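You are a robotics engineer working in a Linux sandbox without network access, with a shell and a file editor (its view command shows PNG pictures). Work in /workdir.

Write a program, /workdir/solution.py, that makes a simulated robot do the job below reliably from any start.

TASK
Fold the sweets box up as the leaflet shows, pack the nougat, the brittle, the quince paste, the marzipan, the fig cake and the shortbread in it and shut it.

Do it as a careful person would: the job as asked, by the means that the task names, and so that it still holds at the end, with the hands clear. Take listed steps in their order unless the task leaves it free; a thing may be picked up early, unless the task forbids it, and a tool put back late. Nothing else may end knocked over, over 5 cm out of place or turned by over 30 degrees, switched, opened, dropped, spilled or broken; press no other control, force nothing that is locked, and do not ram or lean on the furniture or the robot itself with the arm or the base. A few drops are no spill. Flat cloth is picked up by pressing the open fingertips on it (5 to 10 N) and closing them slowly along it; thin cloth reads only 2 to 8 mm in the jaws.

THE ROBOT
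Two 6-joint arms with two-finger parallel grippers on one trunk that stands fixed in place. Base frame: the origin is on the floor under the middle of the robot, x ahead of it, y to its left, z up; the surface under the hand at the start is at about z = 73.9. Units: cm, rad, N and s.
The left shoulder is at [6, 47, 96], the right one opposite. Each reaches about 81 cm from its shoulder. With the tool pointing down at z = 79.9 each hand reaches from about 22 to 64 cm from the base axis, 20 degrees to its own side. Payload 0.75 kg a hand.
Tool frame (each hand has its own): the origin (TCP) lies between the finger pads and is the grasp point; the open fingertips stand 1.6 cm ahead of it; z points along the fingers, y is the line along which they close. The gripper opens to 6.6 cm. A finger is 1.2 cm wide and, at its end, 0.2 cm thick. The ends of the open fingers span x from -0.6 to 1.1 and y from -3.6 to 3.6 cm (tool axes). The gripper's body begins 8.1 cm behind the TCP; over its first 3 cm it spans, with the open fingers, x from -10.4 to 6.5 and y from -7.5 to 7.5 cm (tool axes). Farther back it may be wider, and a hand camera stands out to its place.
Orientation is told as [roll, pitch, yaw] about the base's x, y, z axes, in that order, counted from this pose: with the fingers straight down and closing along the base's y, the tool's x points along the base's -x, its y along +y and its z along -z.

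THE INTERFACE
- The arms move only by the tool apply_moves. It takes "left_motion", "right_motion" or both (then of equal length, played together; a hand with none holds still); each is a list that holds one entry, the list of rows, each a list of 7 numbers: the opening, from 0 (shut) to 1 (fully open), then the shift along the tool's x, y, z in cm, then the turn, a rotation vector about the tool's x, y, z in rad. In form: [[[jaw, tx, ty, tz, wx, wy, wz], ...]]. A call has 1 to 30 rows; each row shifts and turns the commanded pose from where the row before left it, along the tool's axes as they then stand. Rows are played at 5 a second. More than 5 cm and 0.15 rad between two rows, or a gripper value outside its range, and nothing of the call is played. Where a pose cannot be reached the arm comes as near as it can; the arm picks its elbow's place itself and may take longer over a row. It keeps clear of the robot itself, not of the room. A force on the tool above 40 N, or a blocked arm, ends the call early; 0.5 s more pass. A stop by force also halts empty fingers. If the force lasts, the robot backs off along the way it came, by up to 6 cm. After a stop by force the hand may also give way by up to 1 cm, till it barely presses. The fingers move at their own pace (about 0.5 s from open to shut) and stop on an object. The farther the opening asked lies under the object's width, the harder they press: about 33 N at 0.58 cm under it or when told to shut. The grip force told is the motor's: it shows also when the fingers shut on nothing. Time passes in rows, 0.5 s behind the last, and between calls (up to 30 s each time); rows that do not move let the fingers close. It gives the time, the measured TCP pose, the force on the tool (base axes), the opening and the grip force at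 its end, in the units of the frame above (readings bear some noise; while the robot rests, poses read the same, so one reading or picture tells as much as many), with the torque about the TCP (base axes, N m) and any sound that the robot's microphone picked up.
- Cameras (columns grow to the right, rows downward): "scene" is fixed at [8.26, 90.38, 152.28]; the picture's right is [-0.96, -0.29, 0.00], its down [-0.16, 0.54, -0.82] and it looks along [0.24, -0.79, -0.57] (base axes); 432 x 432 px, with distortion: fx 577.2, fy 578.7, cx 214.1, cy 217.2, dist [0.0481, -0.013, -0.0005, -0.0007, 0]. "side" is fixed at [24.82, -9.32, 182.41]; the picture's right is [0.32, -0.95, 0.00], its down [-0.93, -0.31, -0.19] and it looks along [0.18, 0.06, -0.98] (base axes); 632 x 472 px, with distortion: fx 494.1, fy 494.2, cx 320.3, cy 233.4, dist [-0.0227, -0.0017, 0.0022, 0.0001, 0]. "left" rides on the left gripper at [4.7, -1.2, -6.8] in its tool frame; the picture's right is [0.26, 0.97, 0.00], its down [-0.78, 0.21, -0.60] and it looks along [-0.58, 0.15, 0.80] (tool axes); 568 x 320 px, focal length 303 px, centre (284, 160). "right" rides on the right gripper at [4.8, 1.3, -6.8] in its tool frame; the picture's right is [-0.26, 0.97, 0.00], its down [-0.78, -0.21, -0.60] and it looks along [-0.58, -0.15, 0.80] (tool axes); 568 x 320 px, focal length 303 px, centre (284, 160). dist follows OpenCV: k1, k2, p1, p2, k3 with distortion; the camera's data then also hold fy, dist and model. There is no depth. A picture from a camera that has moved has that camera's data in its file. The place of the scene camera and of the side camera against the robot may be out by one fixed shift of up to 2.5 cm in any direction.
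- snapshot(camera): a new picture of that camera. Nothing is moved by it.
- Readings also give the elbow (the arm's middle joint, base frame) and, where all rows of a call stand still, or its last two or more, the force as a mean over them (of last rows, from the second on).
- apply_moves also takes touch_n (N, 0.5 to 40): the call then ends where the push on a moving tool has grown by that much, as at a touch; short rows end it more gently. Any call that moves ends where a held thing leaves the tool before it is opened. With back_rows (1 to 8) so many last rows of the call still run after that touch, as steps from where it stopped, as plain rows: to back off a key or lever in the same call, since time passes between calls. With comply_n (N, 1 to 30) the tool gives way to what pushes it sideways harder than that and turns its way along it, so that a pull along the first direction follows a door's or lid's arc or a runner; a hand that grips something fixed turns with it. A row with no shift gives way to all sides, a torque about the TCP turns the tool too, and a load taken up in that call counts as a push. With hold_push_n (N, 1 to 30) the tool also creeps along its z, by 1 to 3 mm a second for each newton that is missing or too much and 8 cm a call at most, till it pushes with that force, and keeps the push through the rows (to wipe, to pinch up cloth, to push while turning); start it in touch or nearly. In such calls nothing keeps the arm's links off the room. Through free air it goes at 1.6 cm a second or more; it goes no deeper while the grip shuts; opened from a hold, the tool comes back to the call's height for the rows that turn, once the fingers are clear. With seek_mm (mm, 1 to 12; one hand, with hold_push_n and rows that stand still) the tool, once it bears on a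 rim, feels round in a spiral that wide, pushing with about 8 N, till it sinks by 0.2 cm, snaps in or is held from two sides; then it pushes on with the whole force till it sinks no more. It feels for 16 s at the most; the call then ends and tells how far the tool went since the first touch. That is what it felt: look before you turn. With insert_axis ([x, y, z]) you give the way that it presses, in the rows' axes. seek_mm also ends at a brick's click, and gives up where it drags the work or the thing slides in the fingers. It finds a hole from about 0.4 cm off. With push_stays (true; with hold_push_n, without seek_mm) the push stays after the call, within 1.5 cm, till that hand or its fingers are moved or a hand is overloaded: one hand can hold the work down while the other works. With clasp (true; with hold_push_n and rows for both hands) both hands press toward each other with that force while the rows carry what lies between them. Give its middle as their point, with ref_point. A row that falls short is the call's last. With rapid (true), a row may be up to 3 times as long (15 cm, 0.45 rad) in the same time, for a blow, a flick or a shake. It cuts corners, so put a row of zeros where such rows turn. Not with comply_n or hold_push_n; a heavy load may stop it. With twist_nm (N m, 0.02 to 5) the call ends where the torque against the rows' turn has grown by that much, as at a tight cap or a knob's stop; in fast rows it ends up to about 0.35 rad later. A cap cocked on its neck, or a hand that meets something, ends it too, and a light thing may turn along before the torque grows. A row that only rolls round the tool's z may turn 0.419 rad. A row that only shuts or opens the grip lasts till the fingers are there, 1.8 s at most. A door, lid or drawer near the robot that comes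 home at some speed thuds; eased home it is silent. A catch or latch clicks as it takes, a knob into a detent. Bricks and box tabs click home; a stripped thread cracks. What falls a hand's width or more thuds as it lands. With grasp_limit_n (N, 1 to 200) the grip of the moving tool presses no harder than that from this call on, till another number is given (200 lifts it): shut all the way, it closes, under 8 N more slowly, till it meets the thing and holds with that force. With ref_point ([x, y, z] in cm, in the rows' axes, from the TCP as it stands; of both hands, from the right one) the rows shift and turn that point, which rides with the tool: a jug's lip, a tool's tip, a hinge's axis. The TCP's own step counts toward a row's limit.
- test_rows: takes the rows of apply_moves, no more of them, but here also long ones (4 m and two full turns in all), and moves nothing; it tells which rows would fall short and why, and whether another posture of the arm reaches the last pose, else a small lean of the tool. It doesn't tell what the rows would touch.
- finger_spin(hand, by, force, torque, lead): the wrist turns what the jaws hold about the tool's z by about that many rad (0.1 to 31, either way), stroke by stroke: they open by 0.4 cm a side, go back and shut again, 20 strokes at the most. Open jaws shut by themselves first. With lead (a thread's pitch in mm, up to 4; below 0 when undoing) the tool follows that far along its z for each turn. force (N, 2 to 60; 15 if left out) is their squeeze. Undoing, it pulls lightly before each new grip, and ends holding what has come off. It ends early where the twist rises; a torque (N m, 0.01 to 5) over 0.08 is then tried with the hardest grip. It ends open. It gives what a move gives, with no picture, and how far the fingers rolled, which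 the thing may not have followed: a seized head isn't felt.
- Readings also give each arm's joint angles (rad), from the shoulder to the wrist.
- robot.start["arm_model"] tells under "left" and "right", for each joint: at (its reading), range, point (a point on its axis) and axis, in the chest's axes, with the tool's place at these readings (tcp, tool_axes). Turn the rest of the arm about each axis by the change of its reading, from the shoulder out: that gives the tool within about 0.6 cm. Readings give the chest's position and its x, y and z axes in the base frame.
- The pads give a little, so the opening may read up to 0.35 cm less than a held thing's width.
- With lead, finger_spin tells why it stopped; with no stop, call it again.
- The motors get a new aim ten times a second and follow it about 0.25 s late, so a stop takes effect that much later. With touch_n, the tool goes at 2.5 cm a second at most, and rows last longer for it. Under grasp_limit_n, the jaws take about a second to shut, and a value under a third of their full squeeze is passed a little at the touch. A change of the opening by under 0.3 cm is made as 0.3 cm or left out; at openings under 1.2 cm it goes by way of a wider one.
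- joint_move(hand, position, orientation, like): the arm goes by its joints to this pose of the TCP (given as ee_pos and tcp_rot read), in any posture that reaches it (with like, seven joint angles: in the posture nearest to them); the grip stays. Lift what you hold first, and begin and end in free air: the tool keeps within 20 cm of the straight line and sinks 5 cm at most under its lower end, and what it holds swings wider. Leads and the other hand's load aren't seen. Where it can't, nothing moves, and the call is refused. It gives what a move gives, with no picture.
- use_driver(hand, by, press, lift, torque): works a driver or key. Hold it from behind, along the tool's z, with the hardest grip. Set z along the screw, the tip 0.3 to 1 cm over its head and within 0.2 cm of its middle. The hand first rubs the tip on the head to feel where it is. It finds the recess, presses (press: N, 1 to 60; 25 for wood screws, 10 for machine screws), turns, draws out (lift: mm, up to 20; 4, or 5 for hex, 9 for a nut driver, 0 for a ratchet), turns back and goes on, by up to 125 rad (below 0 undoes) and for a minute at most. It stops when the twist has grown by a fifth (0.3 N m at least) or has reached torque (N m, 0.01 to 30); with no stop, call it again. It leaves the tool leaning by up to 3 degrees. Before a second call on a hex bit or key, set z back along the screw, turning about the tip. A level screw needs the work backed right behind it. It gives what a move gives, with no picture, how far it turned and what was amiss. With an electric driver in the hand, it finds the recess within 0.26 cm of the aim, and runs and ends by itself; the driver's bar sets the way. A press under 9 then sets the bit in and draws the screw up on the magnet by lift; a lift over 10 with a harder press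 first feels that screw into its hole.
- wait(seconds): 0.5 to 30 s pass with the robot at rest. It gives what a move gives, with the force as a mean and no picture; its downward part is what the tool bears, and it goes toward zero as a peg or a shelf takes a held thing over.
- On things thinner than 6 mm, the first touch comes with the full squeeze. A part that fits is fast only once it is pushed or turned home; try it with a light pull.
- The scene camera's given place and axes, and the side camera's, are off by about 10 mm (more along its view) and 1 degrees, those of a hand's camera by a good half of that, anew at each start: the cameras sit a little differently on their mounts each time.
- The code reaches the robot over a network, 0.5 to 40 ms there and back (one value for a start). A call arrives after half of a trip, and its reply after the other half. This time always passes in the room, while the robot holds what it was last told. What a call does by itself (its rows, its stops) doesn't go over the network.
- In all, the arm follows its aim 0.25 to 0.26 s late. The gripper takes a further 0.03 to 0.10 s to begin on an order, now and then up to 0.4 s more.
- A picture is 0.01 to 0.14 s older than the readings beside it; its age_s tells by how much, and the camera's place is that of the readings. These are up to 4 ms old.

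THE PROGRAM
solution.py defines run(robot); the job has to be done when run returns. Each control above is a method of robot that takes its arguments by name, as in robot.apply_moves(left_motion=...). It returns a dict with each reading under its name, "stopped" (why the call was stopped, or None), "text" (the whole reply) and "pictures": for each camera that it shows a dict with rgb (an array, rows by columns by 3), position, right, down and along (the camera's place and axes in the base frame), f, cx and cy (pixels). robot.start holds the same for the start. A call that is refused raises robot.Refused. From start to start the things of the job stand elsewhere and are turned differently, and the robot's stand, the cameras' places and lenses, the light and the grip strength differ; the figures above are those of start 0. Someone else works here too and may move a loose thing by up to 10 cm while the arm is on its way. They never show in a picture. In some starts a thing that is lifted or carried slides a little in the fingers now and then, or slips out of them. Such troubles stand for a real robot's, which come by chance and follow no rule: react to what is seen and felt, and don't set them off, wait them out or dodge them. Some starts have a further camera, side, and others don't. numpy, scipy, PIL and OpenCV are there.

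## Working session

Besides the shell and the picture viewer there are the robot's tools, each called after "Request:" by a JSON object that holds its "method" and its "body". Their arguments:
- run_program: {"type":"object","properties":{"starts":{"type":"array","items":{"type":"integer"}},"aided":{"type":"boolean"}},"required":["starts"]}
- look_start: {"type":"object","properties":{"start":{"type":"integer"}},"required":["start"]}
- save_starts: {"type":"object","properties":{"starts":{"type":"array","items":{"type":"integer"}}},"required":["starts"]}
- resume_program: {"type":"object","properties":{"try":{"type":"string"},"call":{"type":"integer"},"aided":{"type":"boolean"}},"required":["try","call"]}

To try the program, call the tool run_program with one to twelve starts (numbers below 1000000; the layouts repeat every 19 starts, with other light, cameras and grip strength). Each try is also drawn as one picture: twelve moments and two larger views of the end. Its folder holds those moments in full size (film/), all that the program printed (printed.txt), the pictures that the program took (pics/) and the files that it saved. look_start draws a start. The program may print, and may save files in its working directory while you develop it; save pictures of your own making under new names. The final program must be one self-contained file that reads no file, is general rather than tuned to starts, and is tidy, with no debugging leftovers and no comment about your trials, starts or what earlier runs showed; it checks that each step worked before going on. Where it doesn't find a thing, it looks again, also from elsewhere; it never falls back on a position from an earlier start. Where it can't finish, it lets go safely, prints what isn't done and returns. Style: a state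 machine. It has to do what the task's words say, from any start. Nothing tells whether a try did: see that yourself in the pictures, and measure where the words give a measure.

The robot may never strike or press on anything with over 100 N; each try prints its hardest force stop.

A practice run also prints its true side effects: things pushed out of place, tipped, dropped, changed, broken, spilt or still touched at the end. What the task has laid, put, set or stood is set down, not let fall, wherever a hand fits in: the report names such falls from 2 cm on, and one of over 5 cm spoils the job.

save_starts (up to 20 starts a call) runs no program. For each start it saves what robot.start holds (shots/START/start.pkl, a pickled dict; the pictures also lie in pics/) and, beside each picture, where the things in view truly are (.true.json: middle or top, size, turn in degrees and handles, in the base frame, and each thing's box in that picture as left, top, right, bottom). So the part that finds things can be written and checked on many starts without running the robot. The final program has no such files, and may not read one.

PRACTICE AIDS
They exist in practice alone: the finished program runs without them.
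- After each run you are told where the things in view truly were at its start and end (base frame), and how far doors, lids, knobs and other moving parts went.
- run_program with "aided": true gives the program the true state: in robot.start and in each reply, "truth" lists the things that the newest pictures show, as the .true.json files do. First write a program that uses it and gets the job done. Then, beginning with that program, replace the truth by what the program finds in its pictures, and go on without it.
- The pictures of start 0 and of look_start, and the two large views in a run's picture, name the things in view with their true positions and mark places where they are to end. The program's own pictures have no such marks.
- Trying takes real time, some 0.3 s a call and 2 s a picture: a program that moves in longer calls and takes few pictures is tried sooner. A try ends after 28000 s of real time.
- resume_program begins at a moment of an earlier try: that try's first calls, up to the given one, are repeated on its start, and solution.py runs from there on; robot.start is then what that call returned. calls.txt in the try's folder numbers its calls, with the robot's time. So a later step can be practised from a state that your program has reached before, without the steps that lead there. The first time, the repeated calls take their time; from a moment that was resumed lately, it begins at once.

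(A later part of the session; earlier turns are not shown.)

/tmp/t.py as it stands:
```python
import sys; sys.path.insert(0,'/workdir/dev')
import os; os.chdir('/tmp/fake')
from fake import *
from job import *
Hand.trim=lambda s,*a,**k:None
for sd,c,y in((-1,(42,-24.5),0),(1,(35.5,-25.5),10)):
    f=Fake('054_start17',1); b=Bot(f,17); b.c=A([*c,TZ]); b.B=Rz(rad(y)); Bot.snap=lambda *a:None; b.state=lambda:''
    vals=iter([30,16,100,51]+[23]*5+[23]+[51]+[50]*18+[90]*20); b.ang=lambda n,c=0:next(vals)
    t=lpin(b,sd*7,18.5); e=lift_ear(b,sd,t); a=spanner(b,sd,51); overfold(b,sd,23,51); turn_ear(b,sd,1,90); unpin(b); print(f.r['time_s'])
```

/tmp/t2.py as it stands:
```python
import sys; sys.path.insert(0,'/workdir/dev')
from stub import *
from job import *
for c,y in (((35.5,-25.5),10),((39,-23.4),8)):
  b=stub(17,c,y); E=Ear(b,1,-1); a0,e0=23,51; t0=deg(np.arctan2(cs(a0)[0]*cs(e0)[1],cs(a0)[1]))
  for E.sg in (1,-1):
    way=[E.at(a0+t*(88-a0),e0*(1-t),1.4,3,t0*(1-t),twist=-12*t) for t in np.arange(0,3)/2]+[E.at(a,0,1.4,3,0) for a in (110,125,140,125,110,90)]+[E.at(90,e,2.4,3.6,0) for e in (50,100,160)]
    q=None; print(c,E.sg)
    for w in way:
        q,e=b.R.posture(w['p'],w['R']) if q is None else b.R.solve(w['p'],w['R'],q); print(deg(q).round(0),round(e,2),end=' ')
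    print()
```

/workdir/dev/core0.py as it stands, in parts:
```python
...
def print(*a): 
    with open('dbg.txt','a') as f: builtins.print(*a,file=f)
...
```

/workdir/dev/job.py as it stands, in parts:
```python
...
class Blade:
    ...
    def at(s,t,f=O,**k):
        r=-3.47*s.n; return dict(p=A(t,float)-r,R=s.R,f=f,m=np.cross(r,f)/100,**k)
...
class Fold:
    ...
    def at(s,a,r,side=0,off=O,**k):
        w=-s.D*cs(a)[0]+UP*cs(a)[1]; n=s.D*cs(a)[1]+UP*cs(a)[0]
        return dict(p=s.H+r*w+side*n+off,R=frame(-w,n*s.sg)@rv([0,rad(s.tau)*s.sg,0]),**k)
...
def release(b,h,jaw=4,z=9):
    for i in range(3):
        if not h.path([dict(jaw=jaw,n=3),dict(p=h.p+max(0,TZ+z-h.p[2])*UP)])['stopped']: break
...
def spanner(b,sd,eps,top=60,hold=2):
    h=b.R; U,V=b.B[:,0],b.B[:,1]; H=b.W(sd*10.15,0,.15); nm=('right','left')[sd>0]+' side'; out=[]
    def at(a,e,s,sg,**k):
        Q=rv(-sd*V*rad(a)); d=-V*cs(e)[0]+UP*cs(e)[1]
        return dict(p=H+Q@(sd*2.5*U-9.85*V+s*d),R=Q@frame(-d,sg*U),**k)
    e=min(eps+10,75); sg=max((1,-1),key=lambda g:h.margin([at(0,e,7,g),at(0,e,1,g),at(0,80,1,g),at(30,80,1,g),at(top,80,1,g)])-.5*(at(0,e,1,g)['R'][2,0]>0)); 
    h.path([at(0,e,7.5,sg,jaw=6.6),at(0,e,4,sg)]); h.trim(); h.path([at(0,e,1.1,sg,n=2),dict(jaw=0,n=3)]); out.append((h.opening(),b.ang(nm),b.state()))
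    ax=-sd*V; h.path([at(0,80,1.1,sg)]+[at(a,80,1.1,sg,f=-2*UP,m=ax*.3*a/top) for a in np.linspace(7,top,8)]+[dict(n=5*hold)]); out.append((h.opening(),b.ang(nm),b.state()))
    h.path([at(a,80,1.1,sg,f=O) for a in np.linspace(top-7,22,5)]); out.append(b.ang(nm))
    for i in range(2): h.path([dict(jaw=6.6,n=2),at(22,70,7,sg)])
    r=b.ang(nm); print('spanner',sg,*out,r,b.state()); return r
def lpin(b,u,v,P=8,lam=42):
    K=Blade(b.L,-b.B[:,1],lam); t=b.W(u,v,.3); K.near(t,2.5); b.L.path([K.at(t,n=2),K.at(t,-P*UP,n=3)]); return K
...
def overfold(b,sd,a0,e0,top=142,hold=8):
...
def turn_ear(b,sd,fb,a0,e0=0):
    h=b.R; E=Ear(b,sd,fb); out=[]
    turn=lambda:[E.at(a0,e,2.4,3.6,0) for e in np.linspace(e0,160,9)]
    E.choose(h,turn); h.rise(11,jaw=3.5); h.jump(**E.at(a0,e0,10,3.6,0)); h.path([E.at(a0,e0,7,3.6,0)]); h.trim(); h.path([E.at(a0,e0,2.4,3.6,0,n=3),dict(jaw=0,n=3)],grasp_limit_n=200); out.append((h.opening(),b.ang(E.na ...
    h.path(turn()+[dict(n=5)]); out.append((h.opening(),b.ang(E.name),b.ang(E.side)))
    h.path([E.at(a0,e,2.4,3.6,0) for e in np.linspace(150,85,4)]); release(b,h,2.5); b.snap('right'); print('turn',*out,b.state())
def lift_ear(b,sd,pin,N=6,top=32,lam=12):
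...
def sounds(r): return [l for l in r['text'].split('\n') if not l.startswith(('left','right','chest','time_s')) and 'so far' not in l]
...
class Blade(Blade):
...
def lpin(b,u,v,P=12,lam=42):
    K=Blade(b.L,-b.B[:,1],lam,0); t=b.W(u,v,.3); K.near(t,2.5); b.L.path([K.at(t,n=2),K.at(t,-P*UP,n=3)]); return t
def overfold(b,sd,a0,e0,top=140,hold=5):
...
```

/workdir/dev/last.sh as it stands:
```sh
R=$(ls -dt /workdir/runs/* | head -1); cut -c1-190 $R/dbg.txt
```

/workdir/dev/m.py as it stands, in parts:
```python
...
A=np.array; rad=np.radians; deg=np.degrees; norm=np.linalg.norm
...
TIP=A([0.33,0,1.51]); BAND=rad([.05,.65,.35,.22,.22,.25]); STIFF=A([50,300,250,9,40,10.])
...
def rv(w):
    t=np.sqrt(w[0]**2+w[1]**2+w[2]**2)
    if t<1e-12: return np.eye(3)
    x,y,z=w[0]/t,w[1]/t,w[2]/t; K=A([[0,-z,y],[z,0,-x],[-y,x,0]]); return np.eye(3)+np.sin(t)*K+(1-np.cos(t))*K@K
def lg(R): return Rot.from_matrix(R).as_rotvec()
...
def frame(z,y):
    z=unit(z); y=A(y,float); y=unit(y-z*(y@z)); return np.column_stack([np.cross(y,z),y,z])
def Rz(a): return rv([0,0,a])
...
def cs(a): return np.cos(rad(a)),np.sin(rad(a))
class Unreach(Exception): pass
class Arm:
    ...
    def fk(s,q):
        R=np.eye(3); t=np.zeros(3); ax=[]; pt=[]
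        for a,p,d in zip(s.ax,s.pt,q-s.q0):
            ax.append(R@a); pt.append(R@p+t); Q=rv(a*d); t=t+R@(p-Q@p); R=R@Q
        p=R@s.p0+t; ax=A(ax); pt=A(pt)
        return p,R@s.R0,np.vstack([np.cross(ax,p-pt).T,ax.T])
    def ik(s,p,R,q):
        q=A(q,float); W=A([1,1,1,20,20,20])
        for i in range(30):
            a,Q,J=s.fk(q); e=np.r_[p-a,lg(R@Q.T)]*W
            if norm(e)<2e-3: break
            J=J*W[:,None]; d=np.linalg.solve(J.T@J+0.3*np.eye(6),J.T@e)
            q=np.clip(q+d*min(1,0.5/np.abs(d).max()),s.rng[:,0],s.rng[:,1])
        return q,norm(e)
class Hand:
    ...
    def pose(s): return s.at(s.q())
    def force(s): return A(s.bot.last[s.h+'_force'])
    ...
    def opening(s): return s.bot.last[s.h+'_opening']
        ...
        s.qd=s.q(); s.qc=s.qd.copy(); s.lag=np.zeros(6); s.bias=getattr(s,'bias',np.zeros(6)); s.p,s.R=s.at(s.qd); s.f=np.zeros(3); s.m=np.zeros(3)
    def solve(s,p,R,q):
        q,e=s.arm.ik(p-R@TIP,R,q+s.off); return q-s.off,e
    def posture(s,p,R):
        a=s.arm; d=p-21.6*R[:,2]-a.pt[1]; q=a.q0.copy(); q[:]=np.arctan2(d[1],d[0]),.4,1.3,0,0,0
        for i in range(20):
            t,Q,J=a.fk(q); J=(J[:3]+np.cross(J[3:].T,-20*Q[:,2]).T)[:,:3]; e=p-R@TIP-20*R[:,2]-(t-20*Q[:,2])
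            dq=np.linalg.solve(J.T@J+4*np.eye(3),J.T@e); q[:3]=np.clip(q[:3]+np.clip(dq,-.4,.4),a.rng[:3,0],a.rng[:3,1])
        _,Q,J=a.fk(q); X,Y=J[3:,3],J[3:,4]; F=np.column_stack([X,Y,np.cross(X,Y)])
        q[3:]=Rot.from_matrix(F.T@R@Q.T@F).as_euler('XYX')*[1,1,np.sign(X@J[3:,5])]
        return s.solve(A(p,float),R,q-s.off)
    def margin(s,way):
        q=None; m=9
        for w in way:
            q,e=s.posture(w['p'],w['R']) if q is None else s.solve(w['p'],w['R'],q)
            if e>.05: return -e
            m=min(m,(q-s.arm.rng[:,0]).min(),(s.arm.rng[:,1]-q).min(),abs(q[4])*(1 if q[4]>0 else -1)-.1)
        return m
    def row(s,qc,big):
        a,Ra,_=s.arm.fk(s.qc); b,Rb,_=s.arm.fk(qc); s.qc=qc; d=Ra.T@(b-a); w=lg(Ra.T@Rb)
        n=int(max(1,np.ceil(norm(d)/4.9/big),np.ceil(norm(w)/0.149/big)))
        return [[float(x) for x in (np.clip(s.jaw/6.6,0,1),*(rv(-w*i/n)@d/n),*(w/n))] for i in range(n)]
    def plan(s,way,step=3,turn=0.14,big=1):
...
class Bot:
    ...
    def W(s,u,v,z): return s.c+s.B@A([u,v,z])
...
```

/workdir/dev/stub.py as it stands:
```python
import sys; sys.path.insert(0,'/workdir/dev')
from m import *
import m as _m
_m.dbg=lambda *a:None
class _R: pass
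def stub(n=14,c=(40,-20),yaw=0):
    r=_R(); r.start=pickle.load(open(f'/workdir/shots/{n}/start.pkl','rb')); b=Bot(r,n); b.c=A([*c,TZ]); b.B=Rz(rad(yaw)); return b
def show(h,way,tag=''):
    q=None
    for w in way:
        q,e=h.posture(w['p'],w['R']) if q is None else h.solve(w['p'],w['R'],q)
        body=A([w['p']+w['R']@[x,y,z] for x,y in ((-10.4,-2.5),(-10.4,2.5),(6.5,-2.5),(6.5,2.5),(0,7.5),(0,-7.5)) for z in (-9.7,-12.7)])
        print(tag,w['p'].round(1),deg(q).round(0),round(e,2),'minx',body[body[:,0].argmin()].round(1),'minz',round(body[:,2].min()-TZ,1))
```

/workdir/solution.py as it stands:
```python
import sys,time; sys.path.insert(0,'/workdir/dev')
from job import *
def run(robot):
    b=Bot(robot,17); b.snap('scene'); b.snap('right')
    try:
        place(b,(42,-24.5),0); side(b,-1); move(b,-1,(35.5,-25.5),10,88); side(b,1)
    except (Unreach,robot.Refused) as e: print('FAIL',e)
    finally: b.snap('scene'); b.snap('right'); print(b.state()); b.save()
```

```bash
cd /workdir; python3 - <<'E'
s=open('dev/m.py').read()
s=s.replace("""    def ik(s,p,R,q):
        q=A(q,float); W=A([1,1,1,20,20,20])
        for i in range(30):
            a,Q,J=s.fk(q); e=np.r_[p-a,lg(R@Q.T)]*W
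            if norm(e)<2e-3: break
            J=J*W[:,None]; d=np.linalg.solve(J.T@J+0.3*np.eye(6),J.T@e)
            q=np.clip(q+d*min(1,0.5/np.abs(d).max()),s.rng[:,0],s.rng[:,1])
        return q,norm(e)""","""    def ik(s,p,R,q,calm=0):
        q=A(q,float); W=A([3,3,3,20,20,20]); q3=q[3]; D=np.diag([0,0,0,calm,0,0])
        for i in range(30):
            a,Q,J=s.fk(q); e=np.r_[p-a,lg(R@Q.T)]*W; J=J*W[:,None]
            d=np.linalg.solve(J.T@J+0.3*np.eye(6)+D,J.T@e+D[3]*(q3-q[3]))
            n=np.clip(q+d*min(1,0.5/(np.abs(d).max()+1e-9)),s.rng[:,0],s.rng[:,1]); d=n-q; q=n
            if np.abs(d).max()<3e-5: break
        return q,norm(e[:3])/3+max(0,norm(e[3:])-(1.5 if abs(q[4])<.4 else .3)*(calm>0))""")
s=s.replace("""    def solve(s,p,R,q):
        q,e=s.arm.ik(p-R@TIP,R,q+s.off); return q-s.off,e""","""    def solve(s,p,R,q,calm=5):
        q,e=s.arm.ik(p-R@TIP,R,q+s.off,calm); return q-s.off,e""")
s=s.replace("return s.solve(A(p,float),R,q-s.off)","return s.solve(A(p,float),R,q-s.off,0)")
s=s.replace("""            if e>.05: return -e
            m=min(m,(q-s.arm.rng[:,0]).min(),(s.arm.rng[:,1]-q).min(),abs(q[4])*(1 if q[4]>0 else -1)-.1)""","""            if e>.05: q,e=s.solve(w['p'],w['R'],q)
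            if e>.05: return -e
            m=min(m,(q-s.arm.rng[:,0]).min(),(s.arm.rng[:,1]-q).min())""")
open('dev/m.py','w').write(s)
E
sed -i 's/((35.5,-25.5),10),((39,-23.4),8)/((35.5,-25.5),13),((39,-23.4),8)/; s/for E.sg in (1,-1)/for E.sg in (1,)/' /tmp/t2.py; python3 /tmp/t2.py;  rm /tmp/fake/dbg.txt; sed -i 's/(35.5,-25.5),10/(35.5,-25.5),13/' /tmp/t.py solution.py; python3 /tmp/t.py | cut -c1-80; grep margins /tmp/fake/dbg.txt
```

```text
(35.5, -25.5) 1
[  2.  45.  83.  33.  74. -46.] 0.0 [  4.  49.  77.  25.  80. -82.] 0.0 [  15.   35.   97.    1.   50. -102.] 0.0 [ 15.  27. 118.  -2.  15. -86.] 0.0 [ 15.  26. 130.   6. -11. -95.] 0.01 [ 16.  32. 138.   5. -39. -93.] 0.0 [ 16.  26. 130.   9. -11. -97.] 0.0 [ 15.  27. 118.  -1.  15. -88.] 0.0 [ 15.  34.  99.   1.  47. -90.] 0.0 [ 16.  30. 105.   1.  46. -39.] 0.0 [ 20.  29. 106.   1.  45.  15.] 0.0 [ 23.  32. 100.   1.  48.  78.] 0.0 
(39, -23.4) 1
[  2.  48.  77.  35.  74. -40.] 0.0 [  4.  52.  70.  27.  81. -77.] 0.0 [ 15.  39.  89.   1.  54. -97.] 0.0 [ 17.  30. 111.  -8.  19. -75.] 0.0 [  17.   29.  124.   18.   -9. -101.] 0.03 [ 20.  33. 131.  17. -35. -98.] 0.0 [  18.   29.  124.   30.   -9. -113.] 0.02 [ 16.  30. 111.  -4.  19. -80.] 0.01 [ 15.  38.  91.   1.  51. -84.] 0.0 [ 16.  34.  97.   1.  49. -33.] 0.0 [20. 33. 98.  1. 49. 20.] 0.0 [22. 37. 91.  1. 53. 83.] 0.0 
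right back ear T 0.91 -0.36 -0.48 tip 1.8 3.37 a 30 rest 16
scoop 100 51 
spanner -1 (0.19, 23, '') (0.19, 23, '') 23 23 
overfold ('grip', 0.19, 0, 23, 23) ('over', 0.19, 0, 51, 50) ('regrip', 0.19, 0,
turn (0.19, 50) (0.19, 50, 50) 
95.70000000000003
left back ear T 2.06 -0.75 -1.08 tip 3.61 3.33 a 30 rest 16
scoop 100 51 
margins [0.41136027011953413, -2.418374069453431]
margins [-1.8719606811818346, 0.6050791294204227]Traceback (most recent call last):
  File "/tmp/t.py", line 9, in <module>
    t=lpin(b,sd*7,18.5); e=lift_ear(b,sd,t); a=spanner(b,sd,51); overfold(b,sd,23,51); turn_ear(b,sd,1,90); unpin(b); print(f.r['time_s'])
                                               ~~~~~~~^^^^^^^^^
  File "/workdir/dev/job.py", line 104, in spanner
    ax=-sd*V; h.path([at(0,80,1.1,sg)]+[at(a,80,1.1,sg,f=-2*UP,m=ax*.3*a/top) for a in np.linspace(7,top,8)]+[dict(n=5*hold)]); out.append((h.opening(),b.ang(nm),b.state()))
              ~~~~~~^^^^^^^^^^^^^^^^^^^^^^^^^^^^^^^^^^^^^^^^^^^^^^^^^^^^^^^^^^^^^^^^^^^^^^^^^^^^^^^^^^^^^^^^^^^^^^^^^^^^^^^^^^
  File "/workdir/dev/m.py", line 89, in path
    rows=s.plan(way,step,turn,3 if k.get('rapid') else 1)
  File "/workdir/dev/m.py", line 82, in plan
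    if e>0.1: raise Unreach(f'{s.h} {s.p+t*(p-s.p)} {e:.2f} {deg(q)}')
              ^^^^^^^^^^^^^^^^^^^^^^^^^^^^^^^^^^^^^^^^^^^^^^^^^^^^^^^^
m.Unreach: right [ 48.95 -32.7   76.43] 2.93 [  14.03   26.2   122.98   96.85    9.66 -176.92]
```

```bash
cd /workdir; nproc; cat > dev/probe.py <<'E'
"""offline reach test of an op over box poses"""
import sys,pickle,io,contextlib; sys.path.insert(0,'/workdir/dev')
import m; m.dbg=lambda *a:None
from job import *
import job; job.dbg=m.dbg
class PH(Hand):
    def q(s): return getattr(s,'qd',None) if hasattr(s,'qd') else Hand.q(s)
    def row(s,qc,big): s.rec(s.qd); return []
    def rec(s,q,jump=False):
        b=s.bot; p,R=s.at(q); lim=deg(np.minimum(q-s.arm.rng[:,0],s.arm.rng[:,1]-q)); k=int(lim.argmin())
        def low(n,v,tag=''):
            if v<b.worst.get(n,(1e9,))[0]: b.worst[n]=(round(float(v),1),b.stage+s.h[0]+tag)
        low('lim',lim[k],str(k))
        if not jump and hasattr(s,'ql'): low('spin',-deg(abs(q[3]-s.ql[3])))
        s.ql=q; P=A([p+R@[x,y,z] for x,y in ((-10.4,-2.5),(-10.4,2.5),(6.5,-2.5),(6.5,2.5),(-2,7.5),(2,7.5),(-2,-7.5),(2,-7.5)) for z in (-9.7,-12.7)]+[p-21.6*R[:,2]+[-4,0,-4]])
        low('plat',np.maximum(P[:,0]-18,P[:,2]-83).min()); low('table',P[:,2].min()-TZ); low('leaf',(59+.35*(P[:,2]-TZ)-P[:,0]).min()); low('rad',norm((p-21.6*R[:,2]-s.arm.pt[1])[:2]))
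    def path(s,way,step=3,turn=0.14,tag='',**k): s.plan(way,step,turn); return dict(stopped=None,text='')
    def trim(s,*a,**k): pass
    def jump(s,p,R,**_):
        q,e=s.posture(p,R)
        if e>.1: raise Unreach(f'jump {s.h}')
        s.qd=q; s.p,s.R,s.f,s.m=A(p,float),R,np.zeros(3),np.zeros(3); s.rec(q,True)
S=pickle.load(open('/workdir/shots/17/start.pkl','rb'))
class PB(Bot):
    def __init__(s,c,yaw):
        s.r=s; s.last=S; s.model=S['arm_model']; s.worst={}; s.stage=''; s.L=PH(s,'left',[0]*6); s.R=PH(s,'right',[0]*6); s.c=A([*c,TZ]); s.B=Rz(rad(yaw)); s.val=50; s.seen={}
    def wait(s,seconds): return s.last
    def snap(s,*a): pass
    def state(s): return ''
    def ang(s,*a): return s.val
    def both(s,wl,wr,**k): s.L.plan(wl); s.R.plan(wr); return dict(stopped=None,text='')
def _one(a):
    b=PB(a[:2],a[2])
    try:
        with contextlib.redirect_stdout(io.StringIO()): _op(b)
    except Unreach as e: return a,'FAIL '+b.stage+' '+str(e)[:5]
    return a,' '.join(f'{k}={v[0]:g}({v[1]})' for k,v in b.worst.items() if k in _keys)
def grid(op,xs,ys,yaws,keys=('lim','spin','plat')):
    global _op,_keys; _op=op; _keys=keys
    from multiprocessing import Pool
    with Pool() as P:
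        for a,r in P.map(_one,[(x,y,w) for x in xs for y in ys for w in yaws]): print(a,r)
E
cat > /tmp/t3.py <<'E'
import sys; sys.path.insert(0,'/workdir/dev')
from probe import *
def op(sd):
  def f(b):
    b.stage='pin'; t=lpin(b,sd*7,18.5); b.stage='lift'; lift_ear(b,sd,t); b.stage='span'; spanner(b,sd,51); b.stage='over'; overfold(b,sd,23,51); b.stage='turn'; turn_ear(b,sd,1,90)
  return f
grid(op(1),(32,35,38),(-25,-28),(5,12,19,26))
grid(op(-1),(39,42,45),(-25,),(-10,0,10,20))
E
time OMP_NUM_THREADS=1 python3 /tmp/t3.py
```

```text
2
(32, -25, 5) FAIL over right
(32, -25, 12) FAIL span right
(32, -25, 19) FAIL span right
(32, -25, 26) FAIL span right
(32, -28, 5) FAIL span right
(32, -28, 12) FAIL span right
(32, -28, 19) FAIL span right
(32, -28, 26) FAIL span right
(35, -25, 5) FAIL over right
(35, -25, 12) FAIL span right
(35, -25, 19) FAIL span right
(35, -25, 26) FAIL span right
(35, -28, 5) FAIL span right
(35, -28, 12) FAIL span right
(35, -28, 19) FAIL span right
(35, -28, 26) FAIL span right
(38, -25, 5) FAIL over right
(38, -25, 12) FAIL span right
(38, -25, 19) FAIL span right
(38, -25, 26) FAIL span right
(38, -28, 5) FAIL span right
(38, -28, 12) FAIL span right
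(38, -28, 19) FAIL span right
(38, -28, 26) FAIL span right
(39, -25, -10) FAIL over right
(39, -25, 0) FAIL over right
(39, -25, 10) lim=21.5(spanr1) plat=2.7(pinl) spin=-24.1(overr)
(39, -25, 20) lim=18.8(spanr1) plat=-0.9(pinl) spin=-15.6(overr)
(42, -25, -10) FAIL over right
(42, -25, 0) lim=19.6(pinl1) plat=3(overr) spin=-35.7(overr)
(42, -25, 10) lim=17.9(overr1) plat=3.9(turnr) spin=-21.1(overr)
(42, -25, 20) lim=14.7(overr1) plat=1.4(pinl) spin=-13.9(overr)
(45, -25, -10) FAIL over right
(45, -25, 0) lim=16.8(pinl1) plat=6(overr) spin=-30.3(overr)
(45, -25, 10) lim=13.5(overr1) plat=6.9(turnr) spin=-17.8(overr)
(45, -25, 20) lim=9.7(overr1) plat=4.4(pinl) spin=-12.4(overr)
real	0m4.541s
user	0m7.696s
sys	0m0.084s
```

```bash
cd /workdir; grep spanner runs/055_start17/printed.txt runs/059_start17/printed.txt | cut -c1-120; cat > /tmp/t2.py <<'E'
import sys; sys.path.insert(0,'/workdir/dev')
from stub import *
from job import *
for sd,c,y in ((1,(35.5,-25.5),13),(1,(32,-24),17),(-1,(42,-25),8)):
  b=stub(17,c,y); U,V=b.B[:,0],b.B[:,1]; H=b.W(sd*10.15,0,.15)
  def at(a,e,s,sg,**k):
        Q=rv(-sd*V*rad(a)); d=-V*cs(e)[0]+UP*cs(e)[1]
        return dict(p=H+Q@(sd*2.5*U-9.85*V+s*d),R=Q@frame(-d,sg*U),**k)
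  for sg in (1,-1):
    way=[at(0,61,1,sg)]+[at(a,80,1,sg) for a in range(0,61,5)]
    q=None; print(sd,c,sg,way[0]['R'][:,0])
    for i,w in enumerate(way):
        q,e=b.R.posture(w['p'],w['R']) if q is None else b.R.solve(w['p'],w['R'],q)
        if i%2 or i==0: print(deg(q).round(0)[3:],round(e,2),end=' ')
    print()
E
python3 /tmp/t2.py
```

```text
runs/055_start17/printed.txt:spanner 1 (4.24, 0.2, '[32.3, -23.5, 74.0] -163.0 0 lbe=60') (4.24, 60.2, '[32.3, -23.6, 74
runs/055_start17/printed.txt:spanner 1 (6.54, -0.0, '[41.2, -20.6, 74.1] 177.0 0 lbe=60 ls=54 rbe=14') (0.0, -0.0, '[41.
runs/059_start17/printed.txt:spanner -1 (4.24, -0.0, '[41.6, -22.0, 74.1] 180.0 0 lbe=78 ls=81 lfe=81 rbe=51') (4.26, 59
1 (35.5, -25.5) 1 [-0.2   0.85  0.48]
[36. 57. 58.] 0.0 [14. 50. 79.] 0.0 [18. 36. 74.] 0.0 [29. 21. 62.] 0.0 [61. 11. 29.] 0.03 [134.  17. -47.] 0.04 [163.  36. -77.] 0.0 [169.  54. -85.] 0.0 
1 (35.5, -25.5) -1 [ 0.2  -0.85 -0.48]
[  36.   57. -121.] 0.0 [  14.   50. -100.] 0.0 [  18.   36. -105.] 0.0 [  28.   21. -116.] 0.0 [  59.   10. -148.] 0.03 [ 133.   14. -177.] 15.38 [ 165.   35. -177.] 27.99 [ 170.   54. -177.] 30.39 
1 (32, -24) 1 [-0.26  0.84  0.48]
[37. 55. 55.] 0.0 [15. 48. 78.] 0.0 [19. 33. 73.] 0.0 [32. 19. 59.] 0.0 [68. 10. 21.] 0.04 [143.  20. -56.] 0.03 [165.  39. -79.] 0.0 [169.  58. -85.] 0.0 
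1 (32, -24) -1 [ 0.26 -0.84 -0.48]
[  37.   55. -124.] 0.0 [  15.   48. -101.] 0.0 [  19.   33. -106.] 0.0 [  31.   19. -119.] 0.0 [  66.    9. -155.] 0.05 [ 143.   17. -177.] 18.92 [ 167.   38. -177.] 28.52 [ 171.   57. -177.] 30.66 
-1 (42, -25) 1 [-0.12  0.87  0.48]
[53. 38. 31.] 0.0 [27. 26. 70.] 0.01 [18. 40. 80.] 0.0 [15. 53. 83.] 0.0 [14. 66. 86.] 0.0 [13. 77. 88.] 0.0 [13. 89. 90.] 0.0 [ 14. 100.  92.] 0.0 
-1 (42, -25) -1 [ 0.12 -0.87 -0.48]
[  53.   37. -148.] 0.0 [  26.   26. -108.] 0.01 [ 18.  40. -99.] 0.0 [ 16.  53. -96.] 0.0 [ 14.  66. -93.] 0.0 [ 14.  78. -91.] 0.0 [ 14.  89. -89.] 0.0 [ 14. 100. -87.] 0.0 
```

```bash
cd /workdir; python3 - <<'E'
s=open('dev/m.py').read()
i=s.index("    def margin(s,way):"); j=s.index("    def row(s,qc,big):")
s=s[:i]+"""    def margin(s,way):
        p,R=way[0]['p'],way[0]['R']; q,e=s.posture(p,R); m=.5; spin=0
        for w in way:
            d=lg(R.T@w['R']); n=int(norm(d)/.25)+1
            for t in np.arange(1,n+1)/n:
                if e>.1: return -10-e
                q3=q[3]; q,e=s.solve(p+t*(w['p']-p),R@rv(t*d),q); spin+=abs(q[3]-q3); m=min(m,(q-s.arm.rng[:,0]).min(),(s.arm.rng[:,1]-q).min())
            p,R=w['p'],w['R']
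        return m-.15*spin if e<.1 else -10-e
"""+s[j:]
open('dev/m.py','w').write(s)
s=open('dev/job.py').read()
s=s.replace("""sg=max((1,-1),key=lambda g:h.margin([at(0,e,7,g),at(0,e,1,g),at(0,80,1,g),at(30,80,1,g),at(top,80,1,g)])-.5*(at(0,e,1,g)['R'][2,0]>0)); ""","""sg=1 if at(0,e,1,1)['R'][2,0]>0 else -1; e1=max((80,85,90,95,100),key=lambda x:h.margin([at(a,x,1,sg) for a in range(0,top+1,10)])-.002*x)""")
s=s.replace("h.path([at(0,80,1.1,sg)]+[at(a,80,1.1,sg,f=-2*UP","h.path([at(0,e1,1.1,sg)]+[at(a,e1,1.1,sg,f=-2*UP").replace("h.path([at(a,80,1.1,sg,f=O) for a in np.linspace(top-7,22,5)])","h.path([at(a,e1,1.1,sg,f=O) for a in np.linspace(top-7,22,5)])").replace("at(22,70,7,sg)])","at(22,e1-10,7,sg)])").replace("print('spanner',sg,","print('spanner',e1,")
open('dev/job.py','w').write(s)
E
sed -i 's/^grid(op(-1).*/grid(op(-1),(40,42),(-25,),(0,6,12))/' /tmp/t3.py;  OMP_NUM_THREADS=1 python3 /tmp/t3.py
```

```text
(32, -25, 5) FAIL over right
(32, -25, 12) lim=22.9(pinl1) plat=3.4(overr) spin=-26.8(overr)
(32, -25, 19) lim=23.4(overr1) plat=5.1(pinl) spin=-19(spanr)
(32, -25, 26) lim=19.7(overr1) plat=1.9(pinl) spin=-27.9(overr)
(32, -28, 5) lim=15.5(pinl1) plat=1.7(overr) spin=-26.8(overr)
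(32, -28, 12) lim=19.5(pinl1) plat=3.4(overr) spin=-21.3(spanr)
(32, -28, 19) lim=22.1(pinl1) plat=5.1(pinl) spin=-18.1(spanr)
(32, -28, 26) FAIL over right
(35, -25, 5) FAIL over right
(35, -25, 12) lim=20.5(pinl1) plat=6.4(overr) spin=-20.7(overr)
(35, -25, 19) lim=18.5(overr1) plat=8.1(pinl) spin=-16.3(spanr)
(35, -25, 26) lim=14.1(overr1) plat=4.5(pinl) spin=-35.4(overr)
(35, -28, 5) lim=12.2(pinl1) plat=4.7(overr) spin=-29(overr)
(35, -28, 12) lim=16.9(pinl1) plat=6.4(overr) spin=-18.6(spanr)
(35, -28, 19) lim=18.8(overr1) plat=8.1(pinl) spin=-27(overr)
(35, -28, 26) FAIL over right
(38, -25, 5) FAIL over right
(38, -25, 12) lim=17.4(overr1) plat=9.4(overr) spin=-15(spanr)
(38, -25, 19) lim=12.5(overr1) plat=11.1(pinl) spin=-14.1(spanr)
(38, -25, 26) FAIL over right
(38, -28, 5) lim=8.2(pinl1) plat=7.7(overr) spin=-24.3(overr)
(38, -28, 12) lim=13.9(pinl1) plat=9.4(overr) spin=-16(spanr)
(38, -28, 19) lim=12.9(overr1) plat=11.1(pinl) spin=-30.6(overr)
(38, -28, 26) FAIL over right
(40, -25, 0) lim=21.2(overr2) plat=1.1(overr) spin=-44.8(overr)
(40, -25, 6) lim=21.3(spanr1) plat=2.9(overr) spin=-28.2(overr)
(40, -25, 12) lim=19.8(spanr1) plat=2.8(pinl) spin=-21.1(overr)
(42, -25, 0) lim=19.6(pinl1) plat=3(overr) spin=-35.7(overr)
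(42, -25, 6) lim=19(spanr1) plat=4.8(turnr) spin=-26(overr)
(42, -25, 12) lim=17.3(spanr1) plat=3.5(turnr) spin=-19.2(overr)
```

```bash
cd /workdir; sed -i 's/place(b,(42,-24.5),0)/place(b,(41.5,-24.5),7)/; s/(35.5,-25.5),13/(35.5,-25.5),15/' solution.py; cat solution.py
```

```text
import sys,time; sys.path.insert(0,'/workdir/dev')
from job import *
def run(robot):
    b=Bot(robot,17); b.snap('scene'); b.snap('right')
    try:
        place(b,(41.5,-24.5),7); side(b,-1); move(b,-1,(35.5,-25.5),15,88); side(b,1)
    except (Unreach,robot.Refused) as e: print('FAIL',e)
    finally: b.snap('scene'); b.snap('right'); print(b.state()); b.save()
```

Request:
{"method": "run_program", "body": {"starts": [17], "aided": true}}

```text
start 17: the program ran to its end; ended at 235 s after 200 calls; force stops 2, the hardest at 54 N; side effects: sweets box inner is still touched; picture: runs/066_start17/film.png
truly, at the start (base frame, cm): sweets box middle [41.2, -15.1, 74.0], turned -179.0 degrees; nougat middle [28.4, 10.8, 74.8], turned 5.0 degrees; sweets box inside top [41.2, -15.3, 74.2], turned -179.0 degrees; brittle middle [29.3, 21.3, 74.8], turned -24.0 degrees; quince paste middle [39.0, 9.9, 74.8], turned -4.0 degrees; marzipan middle [40.4, 23.0, 74.8], turned -30.0 degrees; fig cake middle [56.7, 9.2, 74.8], turned 20.0 degrees; shortbread middle [48.5, 11.5, 74.8], turned 36.0 degrees; sweets box inner wall middle [40.9, 3.0, 74.0], turned to 0.0 degrees (shut 90.0, open 0.0); sweets box right side middle [28.6, -15.4, 74.0], turned to 0.0 degrees (shut 90.0, open 0.0); sweets box wall top middle [40.9, 0.3, 74.0], turned to -0.0 degrees (shut 90.0, open 0.0); sweets box right front ear middle [28.4, -2.6, 74.0], turned to -0.0 degrees (shut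 90.0, open 0.0); sweets box front wall middle [41.0, -2.5, 74.0], turned to -0.0 degrees (shut 90.0, open 0.0); sweets box right back ear middle [28.8, -27.9, 74.0], turned to 0.0 degrees (shut 90.0, open 0.0); sweets box back wall middle [41.4, -27.8, 74.0], turned to -0.0 degrees (shut 90.0, open 0.0); sweets box left side middle [53.8, -14.9, 74.0], turned to 0.0 degrees (shut 90.0, open 0.0)
truly, at the end (base frame, cm): sweets box middle [37.0, -23.5, 74.1], turned -171.0 degrees; nougat middle [28.4, 10.8, 74.8], turned 5.0 degrees; sweets box inside top [37.0, -23.7, 74.2], turned -171.0 degrees; brittle middle [29.3, 21.3, 74.8], turned -24.0 degrees; quince paste middle [39.0, 9.9, 74.8], turned -4.0 degrees; marzipan middle [40.4, 23.0, 74.8], turned -30.0 degrees; fig cake middle [56.7, 9.2, 74.8], turned 20.0 degrees; shortbread middle [48.5, 11.5, 74.8], turned 36.0 degrees; sweets box inner wall middle [34.1, -5.6, 74.0], turned to 0.0 degrees (shut 90.0, open 0.0); sweets box wall top middle [34.6, -8.3, 74.1], turned to -0.0 degrees (shut 90.0, open 0.0); sweets box front wall middle [35.0, -11.0, 74.1], turned to 0.0 degrees (shut 90.0, open 0.0); sweets box left back ear middle [47.0, -32.5, 77.3], turned to 76.4 degrees (shut 90.0, open 0.0); sweets box left front ear middle [45.8, -9.2, 76.3], turned to 0.2 degrees (shut 90.0, open 0.0); sweets box right front ear middle [27.7, -14.7, 77.0], turned to 82.8 degrees (shut 90.0, open 0.0); sweets box back wall middle [38.9, -36.0, 74.0], turned to -0.0 degrees (shut 90.0, open 0.0); sweets box left side middle [47.8, -21.8, 76.4], turned to 69.4 degrees (shut 90.0, open 0.0)
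truly, parts that move: sweets box inner wall turns from 90 (shut) to 0 (open) degrees: 0 at the start, 0 to 3 on the way, 0 at the end; sweets box right side turns from 90 (shut) to 0 (open) degrees: 0 at the start, -0.1 to 137.2 on the way, 79.8 at the end; sweets box wall top turns from 90 (shut) to 0 (open) degrees: -0 at the start, -0.1 to 1.8 on the way, -0 at the end; sweets box right front ear turns from 90 (shut) to 0 (open) degrees: -0 at the start, -4.4 to 154.4 on the way, 82.8 at the end; sweets box front wall turns from 90 (shut) to 0 (open) degrees: -0 at the start, -3.9 to 0.8 on the way, 0 at the end; sweets box right back ear turns from 90 (shut) to 0 (open) degrees: 0 at the start, -1.9 to 153.3 on the way, 82.8 at the end; sweets box back wall turns from 90 (shut) to 0 (open) degrees: -0 at the start, -2.2 to 0.7 on the way, -0 at the end; sweets box left side turns from 90 (shut) to 0 (open) degrees: 0 at the start, -5.4 to 130.6 on the way, 69.4 at the end
place [41.6, -24.5, 74.1] -173.0 0 
right back ear T -0.15 0.05 0.14 tip 0.99 3.17 a 34.6 rest 12.2
scoop 103.7 51.0 [41.6, -24.4, 74.1] -173.0 0 rs=1 rbe=51
spanner 85 (4.24, -0.1, '[41.5, -24.4, 74.1] -173.0 0 rbe=35') (4.26, 57.3, '[41.5, -24.4, 74.1] -173.0 0 rs=57 rbe=56') 20.0 21.5 [41.5, -24.4, 74.1] -173.0 0 rs=22 rbe=51
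overfold ('grip', 0.21, 19, 48.2, 23.4) ('over', 0.21, 13, -0.7, 131.2) ('regrip', 0.19, -5, -1.2, 79.0) ('over', 0.22, 15, 0.0, 137.2) ('press', 0.22, 6, -0.1, 136.3) ('held', 0.22, 3, -0.5, 136.1) ('back', 0.19, -3, -1.3, 89.2) ('regrip', 0.19, 3, -0.9, 88.8) ('turn', 0.22, -3, 153.3, 87.5) [41.6, -24.3, 74.1] -172.0 0 rs=80 rfe=-1 rbe=83
turn (0.19, 0.4) (0.21, 154.4, 79.3) [41.2, -24.5, 74.1] -174.0 0 rs=79 rfe=83 rbe=83 lfe=1
carry [35.5, -25.5, 74.3] -165.0 1 rs=87 rfe=83 rbe=83 lfe=1
left back ear T 0.01 0.17 0.33 tip 3.87 2.66 a 0.3 rest 0.3
left back ear T -0.09 0.05 0.05 tip 0.8 2.91 a 31.4 rest 10.5
scoop 107.7 53.1 [35.6, -25.3, 74.1] -165.0 0 rs=80? rfe=83? rbe=83? lfe=1 lbe=53
spanner 90 (4.24, 0.2, '[35.5, -25.3, 74.1] -165.0 0 rs=80? rfe=83? rbe=83? lfe=1 lbe=54') (4.24, 30.5, '[35.5, -25.3, 74.1] -165.0 0 rs=80? rfe=83? rbe=83? ls=30 lfe=1 lbe=79') -5.4 2.5 [36.0, -25.3, 74.1] -163.0 0 rs=80? rfe=83? rbe=83? ls=2 lfe=1 lbe=53
overfold ('grip', 0.19, 5, 51.9, 2.4) ('over', 0.21, 9, 0.3, 130.6) ('regrip', 0.19, 0, -0.6, 78.9) ('over', 0.5, 19, -1.5, 124.9) ('press', 0.61, 6, -0.4, 122.5) ('held', 0.59, 6, -0.6, 122.8) ('back', 0.19, 0, 0.2, 90.4) ('regrip', 0.35, 7, -4.5, 80.6) ('turn', 0.19, 2, 151.4, 90.2) [37.0, -23.5, 74.1] -171.0 0 rs=80? rfe=83 rbe=83? ls=69 lbe=76
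FAIL jump right [48.4  -8.08 83.41] 9.05 [ 38.63  58.13  30.56  10.15 104.48 -61.43]
[37.0, -23.5, 74.1] -171.0 0 rs=80? rfe=83 rbe=83? ls=69 lbe=76
```

```bash
cd /workdir; bash dev/last.sh | grep -v snap | cut -c1-125 | awk '$1>66 && $1<104 || $1>160 && $1<222'
```

```text
 70.4 r  [ 34.7 -38.7  74.9] e [ 0.8 -0.5 -0.2] [ 0.2 -1.2  0.3] F [ 3. -2. 13.] 17 j 0.21 25.0
 73.4 r  [ 33.1 -38.9  75.4] e [ 0.3 -0.5  0. ] [ 0.1  0.4 -1.4] F [ 4. -2. -0.] 17 j 0.19 25.1
 75.1 r  [ 33.  -38.5  75.5] e [ 0.2 -0.1  0. ] [ 0.1 -0.  -0.6] F [ 3.  1. -3.] 16 j 1.5 0.1
 76.5 r  [ 32.6 -38.1  77.1] e [ 0.2 -0.2 -0. ] [ 0.2 -0.2 -0.8] F [ 5.  1. -5.] 17 j 0.19 24.9
 79.8 r  [ 35.2 -37.8  75.7] e [-0.1 -0.2 -0.3] [0.3 0.3 0.2] F [-8. -2. 15.] 14 j 0.22 25.1
 81.0 r  [ 36.1 -37.6  75.7] e [ 0.2 -0.2  0.9] [ 0.8 -0.7  1.4] F [4. 1. 6.] 0 j 0.22 25.0 stopped in row 4 (right hand): th
 89.0 r  [ 33.3 -37.9  77.5] e [ 0.4 -0.1  0.4] [-0.1 -0.3 -0.8] F [ 4.  1. -3.] 1 j 0.19 24.5
 90.5 r  [ 33.4 -37.8  77.5] e [ 0.4 -0.   0.3] [-0.2 -0.9 -0.7] F [ 3.  0. -2.] 0 j 2.0 0.1
 92.4 r  [ 33.3 -38.9  76.7] e [0.3 0.1 0.3] [-0.1 -0.6 -0.3] F [-1.  0.  3.] 0 j 0.19 25.6
 98.8 r  [ 34.2 -32.1  76.9] e [ 0.7 -0.2  0.4] [ 0.1 -0.9 -3.1] F [ 5.  1. -3.] 1 j 0.22 25.1
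101.7 r  [ 36.5 -35.3  76.8] e [ 0.3 -0.   0.3] [ 0.  -0.6 -0.5] F [ 3.  1. -1.] 2 j 0.19 24.8
103.6 r  [ 36.5 -35.3  83.3] e [0.2 0.  0.4] [ 0.  -0.1 -0.9] F [ 1.  0. -2.] 0 j 2.5 0.1
161.2 r  [ 51.  -33.8  74.7] e [ 0.1 -0.6  0. ] [ 0.8  0.6 -2.2] F [ 6. -5.  1.] 16 j 6.59 0.3
163.8 r  [ 50.7 -33.   77.7] e [ 0.1 -0.1  0.1] [ 2.5  0.8 -2.7] F [ 5. -8.  2.] 16 j 6.59 0.6
165.3 r  [ 51.1 -35.1  77.4] e [-0.3  0.  -0.2] [-0.2  0.4  0.1] F [-6.  0.  0.] 15 j 6.59 0.0
166.9 r  [ 51.1 -34.9  75.5] e [-0.1  0.1 -0.1] [-0.   0.2  0.3] F [-2. -1.  1.] 15 j 6.59 0.0
167.7 r trim [ 51.2 -34.9  75.5] e [ 0.   0.1 -0.1] [ 0.1  0.1 -0.1] F [ 3.  1. -3.] 15 j 6.59 0.1
170.2 r  [ 49.1 -27.8  78.4] e [-0.3  0.4 -0.3] [ 0.9  0.9 -0.6] F [ 5.  0. -4.] 15 j 6.59 0.3
171.6 r  [ 51.2 -35.4  81.9] e [-0.2 -0.1 -0.3] [-0.1  0.4 -0. ] F [ 3.  0. -3.] 15 j 6.59 0.1
175.2 r  [ 50.8 -33.5  77.6] e [-0.  -0.2 -0. ] [ 0.3  0.  -0. ] F [ 0. -1.  2.] 14 j 6.59 0.1
176.0 r trim [ 50.9 -33.4  77.5] e [ 0.  -0.1 -0.1] [-0.1  0.1 -0.5] F [-4. -0.  1.] 14 j 6.59 0.0
176.7 r trim [ 50.7 -33.3  77.5] e [-0.2  0.  -0.1] [-0.2  0.3  0.4] F [ 1. -0. -4.] 14 j 6.59 0.2
178.9 r  [ 50.4 -31.9  75.1] e [-0.1  0.1  0.1] [ 0.2 -0.   0.2] F [ 1. -1.  6.] 13 j 4.24 25.1
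181.3 r  [ 49.3 -31.7  76.4] e [ 1.1  0.4 -0.4] [-6.7 28.9  1.2] F [ 2.  2. -0.] 15 j 4.24 24.9
183.3 r  [ 51.1 -30.9  75.8] e [ 1.3  0.8 -0.2] [-5.8 27.   1.9] F [-5. -1.  1.] 14 j 4.24 24.9
185.1 r  [ 51.8 -32.3  80.7] e [ 3.8  1.1 -0.7] [-7.1 28.2  0.7] F [ 0.  0. -2.] 15 j 6.59 0.1
186.2 r  [ 51.9 -32.1  80.8] e [ 3.9  1.3 -0.6] [-6.5 28.1  0.9] F [ 4.  0. -2.] 15 j 6.59 0.1
187.4 r  [ 54.1 -31.5  84.8] e [ 6.1  1.9 -0.1] [-5.9 26.4  1.2] F [-5. -0. -2.] 14 j 3.5 0.1
189.7 r jump [ 52.2 -37.4  83.2] e [0.3 0.2 0.3] [-0.4 -0.5  0.2] F [ 1. -0.  1.] 15 j 3.5 0.0
190.4 r  [ 51.4 -35.6  80.6] e [0.1 0.4 0.1] [-0.2  0.   0.5] F [ 1. -0.  2.] 14 j 3.5 0.1
191.1 r trim [ 51.2 -35.9  80.3] e [-0.1  0.1 -0.2] [0.1 0.1 0. ] F [ 7. -0. -2.] 14 j 3.5 0.0
191.9 r trim [ 51.2 -36.   80.4] e [-0.1 -0.1 -0.1] [-0.   0.4  0.1] F [ 0.  0. -2.] 16 j 3.5 0.0
194.2 r  [ 50.6 -33.3  76.7] e [ 0.3 -0.2  0.2] [ 0.1 -0.2 -0.3] F [ 1. -1.  5.] 14 j 0.19 24.8
199.8 r  [ 48.3 -36.   74.8] e [-0.3 -1.1 -0.3] [-0.1  1.5 -1.8] F [-1. -4.  9.] 14 j 0.21 25.4
202.6 r  [ 49.7 -35.4  75.5] e [-0.  -0.8  0.1] [-0.3 -0.3 -1. ] F [-5. -3. -0.] 14 j 0.19 25.0
203.9 r  [ 49.7 -35.4  75.5] e [-0.  -0.8  0.1] [-0.4 -0.1 -1. ] F [ 0. -0.  0.] 15 j 1.5 0.0
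205.9 r  [ 49.8 -34.2  77. ] e [-0.  -0.3 -0.1] [-0.1  0.5 -0.5] F [-0. -2. -0.] 15 j 0.19 25.2
209.1 r  [ 47.5 -35.   76.6] e [ 0.5 -0.2  0.6] [ 0.7  0.1 -1. ] F [ 7.  1. 19.] 15 j 0.5 25.9
210.4 r  [ 47.6 -35.   76.7] e [ 1.2 -0.   1.8] [ 1.1 -0.5 -1.4] F [0. 2. 6.] 4 j 0.61 24.9 stopped in row 4 (right hand): th
218.5 r  [ 49.5 -34.1  77.9] e [ 0.3 -0.   0.7] [ 0.2 -1.2 -0.1] F [-5. -1.  0.] 1 j 0.19 25.3
219.9 r  [ 49.5 -34.1  77.9] e [ 0.2 -0.   0.7] [ 0.2 -0.9 -0.1] F [-1. -0. -1.] 1 j 2.0 0.1
221.8 r  [ 50.  -35.1  77.3] e [0.3 0.1 0.8] [ 0.3 -1.2  1. ] F [-5. -1.  7.] 0 j 0.35 24.7
```

```bash
cd /workdir
cat >> dev/job.py <<'E'
def fork(b,u=-3):
    h=b.L; V=b.B[:,1]; c,B=b.c.copy(),b.B.copy()
    def at(v,z,lam,o,fv=0,fz=0,**k):
        K=Blade(h,-V,lam); f=fv*V+fz*UP; r=(o/2+.1)*K.n
        return dict(p=c+B@[u,v,z]+r,R=K.R,jaw=o,f=f,m=np.cross(r,fz*UP)/100-np.cross(r,fv*V)/100,ramp=1,**k)
    def tips():
        p,R=h.pose(); n=R[:,1]*np.sign(-R[:,1]@V)*(h.opening()/2+.1); return (B.T@(p+n-c))[1:],(B.T@(p-n-c))[1:]
    def run(way):
        r=h.path(way,grasp_limit_n=200); b.snap('left'); b.snap('scene'); t=b.truth
        print('up,low',*A(tips()).round(1),h.force().round()[1:],h.opening(),b.last['left_finger_force'],*[''.join(w[0] for w in n.split())+f"={t[n]['now']:.0f}"+'?'*(b.when[n]<b.last['time_s']-.3) for n in ('front wall','wall top','inner wall','right side','left side','right front ear','left front ear')],[s[:60] for s in sounds(r)])
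    h.path([at(19,9,44,6.6),at(18,3.4,44,6.6)]); h.trim()
    run([at(13,3.4,44,6.6,n=3),at(10.6,4,44,6.6,-4,n=4)]); run([at(10.6,4,44,4.2,-3,-1,n=4)]); run([at(10.7,4.4,20,3.7,-1,-5,n=4)])
    lam=20
    for P in (9,12,15,15,18,18,18,18):
        up,low=tips(); z=up[1]; slope=deg(np.arcsin(np.clip((5.8-z)/3,0,.9))); o=max(2.6,.6+3.1*cs(slope)[0]); lam=max(lam-5,3)
        run([at(10.7,max(1,z-.3-o*cs(lam)[1]),lam,o,0,-P,n=3)])
        if z<1.8: break
    if tips()[0][1]<2.5:
        run([at(10.5,1,0,2,0,-5,n=3)]); run([at(10.4,1,0,.9,0,-2,n=3),dict(jaw=0,n=5)])
    b.snap('scene'); release(b,h,4,10); b.snap('left'); print('released',b.state())
E
cp runs/065_start17/solution.py solution.py; python3 dev/fake.py 064_start17 | cut -c1-120
```

```text
up,low [4.8 8.8] [9.7 4. ] [-3. -2.] 6.6 0.0 fw=49 wt=2 iw=76 rs=78 ls=79 rfe=83 lfe=82 ['']
up,low [7.2 6.4] [10.4  3.3] [-3. -2.] 4.2 0.0 fw=49 wt=2 iw=76 rs=78 ls=79 rfe=83 lfe=82 ['']
up,low [7.5 4.4] [11.2  3.2] [-3. -2.] 3.7 0.0 fw=49 wt=2 iw=76 rs=78 ls=79 rfe=83 lfe=82 ['']
up,low [8.6 2. ] [12.1  1.3] [-3. -2.] 3.34 0.0 fw=49 wt=2 iw=76 rs=78 ls=79 rfe=83 lfe=82 ['']
up,low [ 9.5 -0.7] [12.3 -1. ] [-3. -2.] 2.6 0.0 fw=49 wt=2 iw=76 rs=78 ls=79 rfe=83 lfe=82 ['']
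up,low [ 9.7 -1.6] [12.5 -1.6] [-3. -2.] 2.6 0.0 fw=49 wt=2 iw=76 rs=78 ls=79 rfe=83 lfe=82 ['']
up,low [ 8.9 -0.2] [11.1 -0.2] [-3. -2.] 2.0 0.0 fw=49 wt=2 iw=76 rs=78 ls=79 rfe=83 lfe=82 ['']
up,low [9.8 1.2] [10.2  1.2] [-3. -2.] 0.19 0.0 fw=49 wt=2 iw=76 rs=78 ls=79 rfe=83 lfe=82 ['']
released [34.3, -13.7, 74.1] 180.0 0 rbe=81 rs=78 iw=76 lbe=77 ls=79 rfe=83 wt=2 fw=49 lfe=82
[34.3, -13.7, 74.1] 180.0 0 rbe=81 rs=78 iw=76 lbe=77 ls=79 rfe=83 wt=2 fw=49 lfe=82
sim s 23.70000000000016
```

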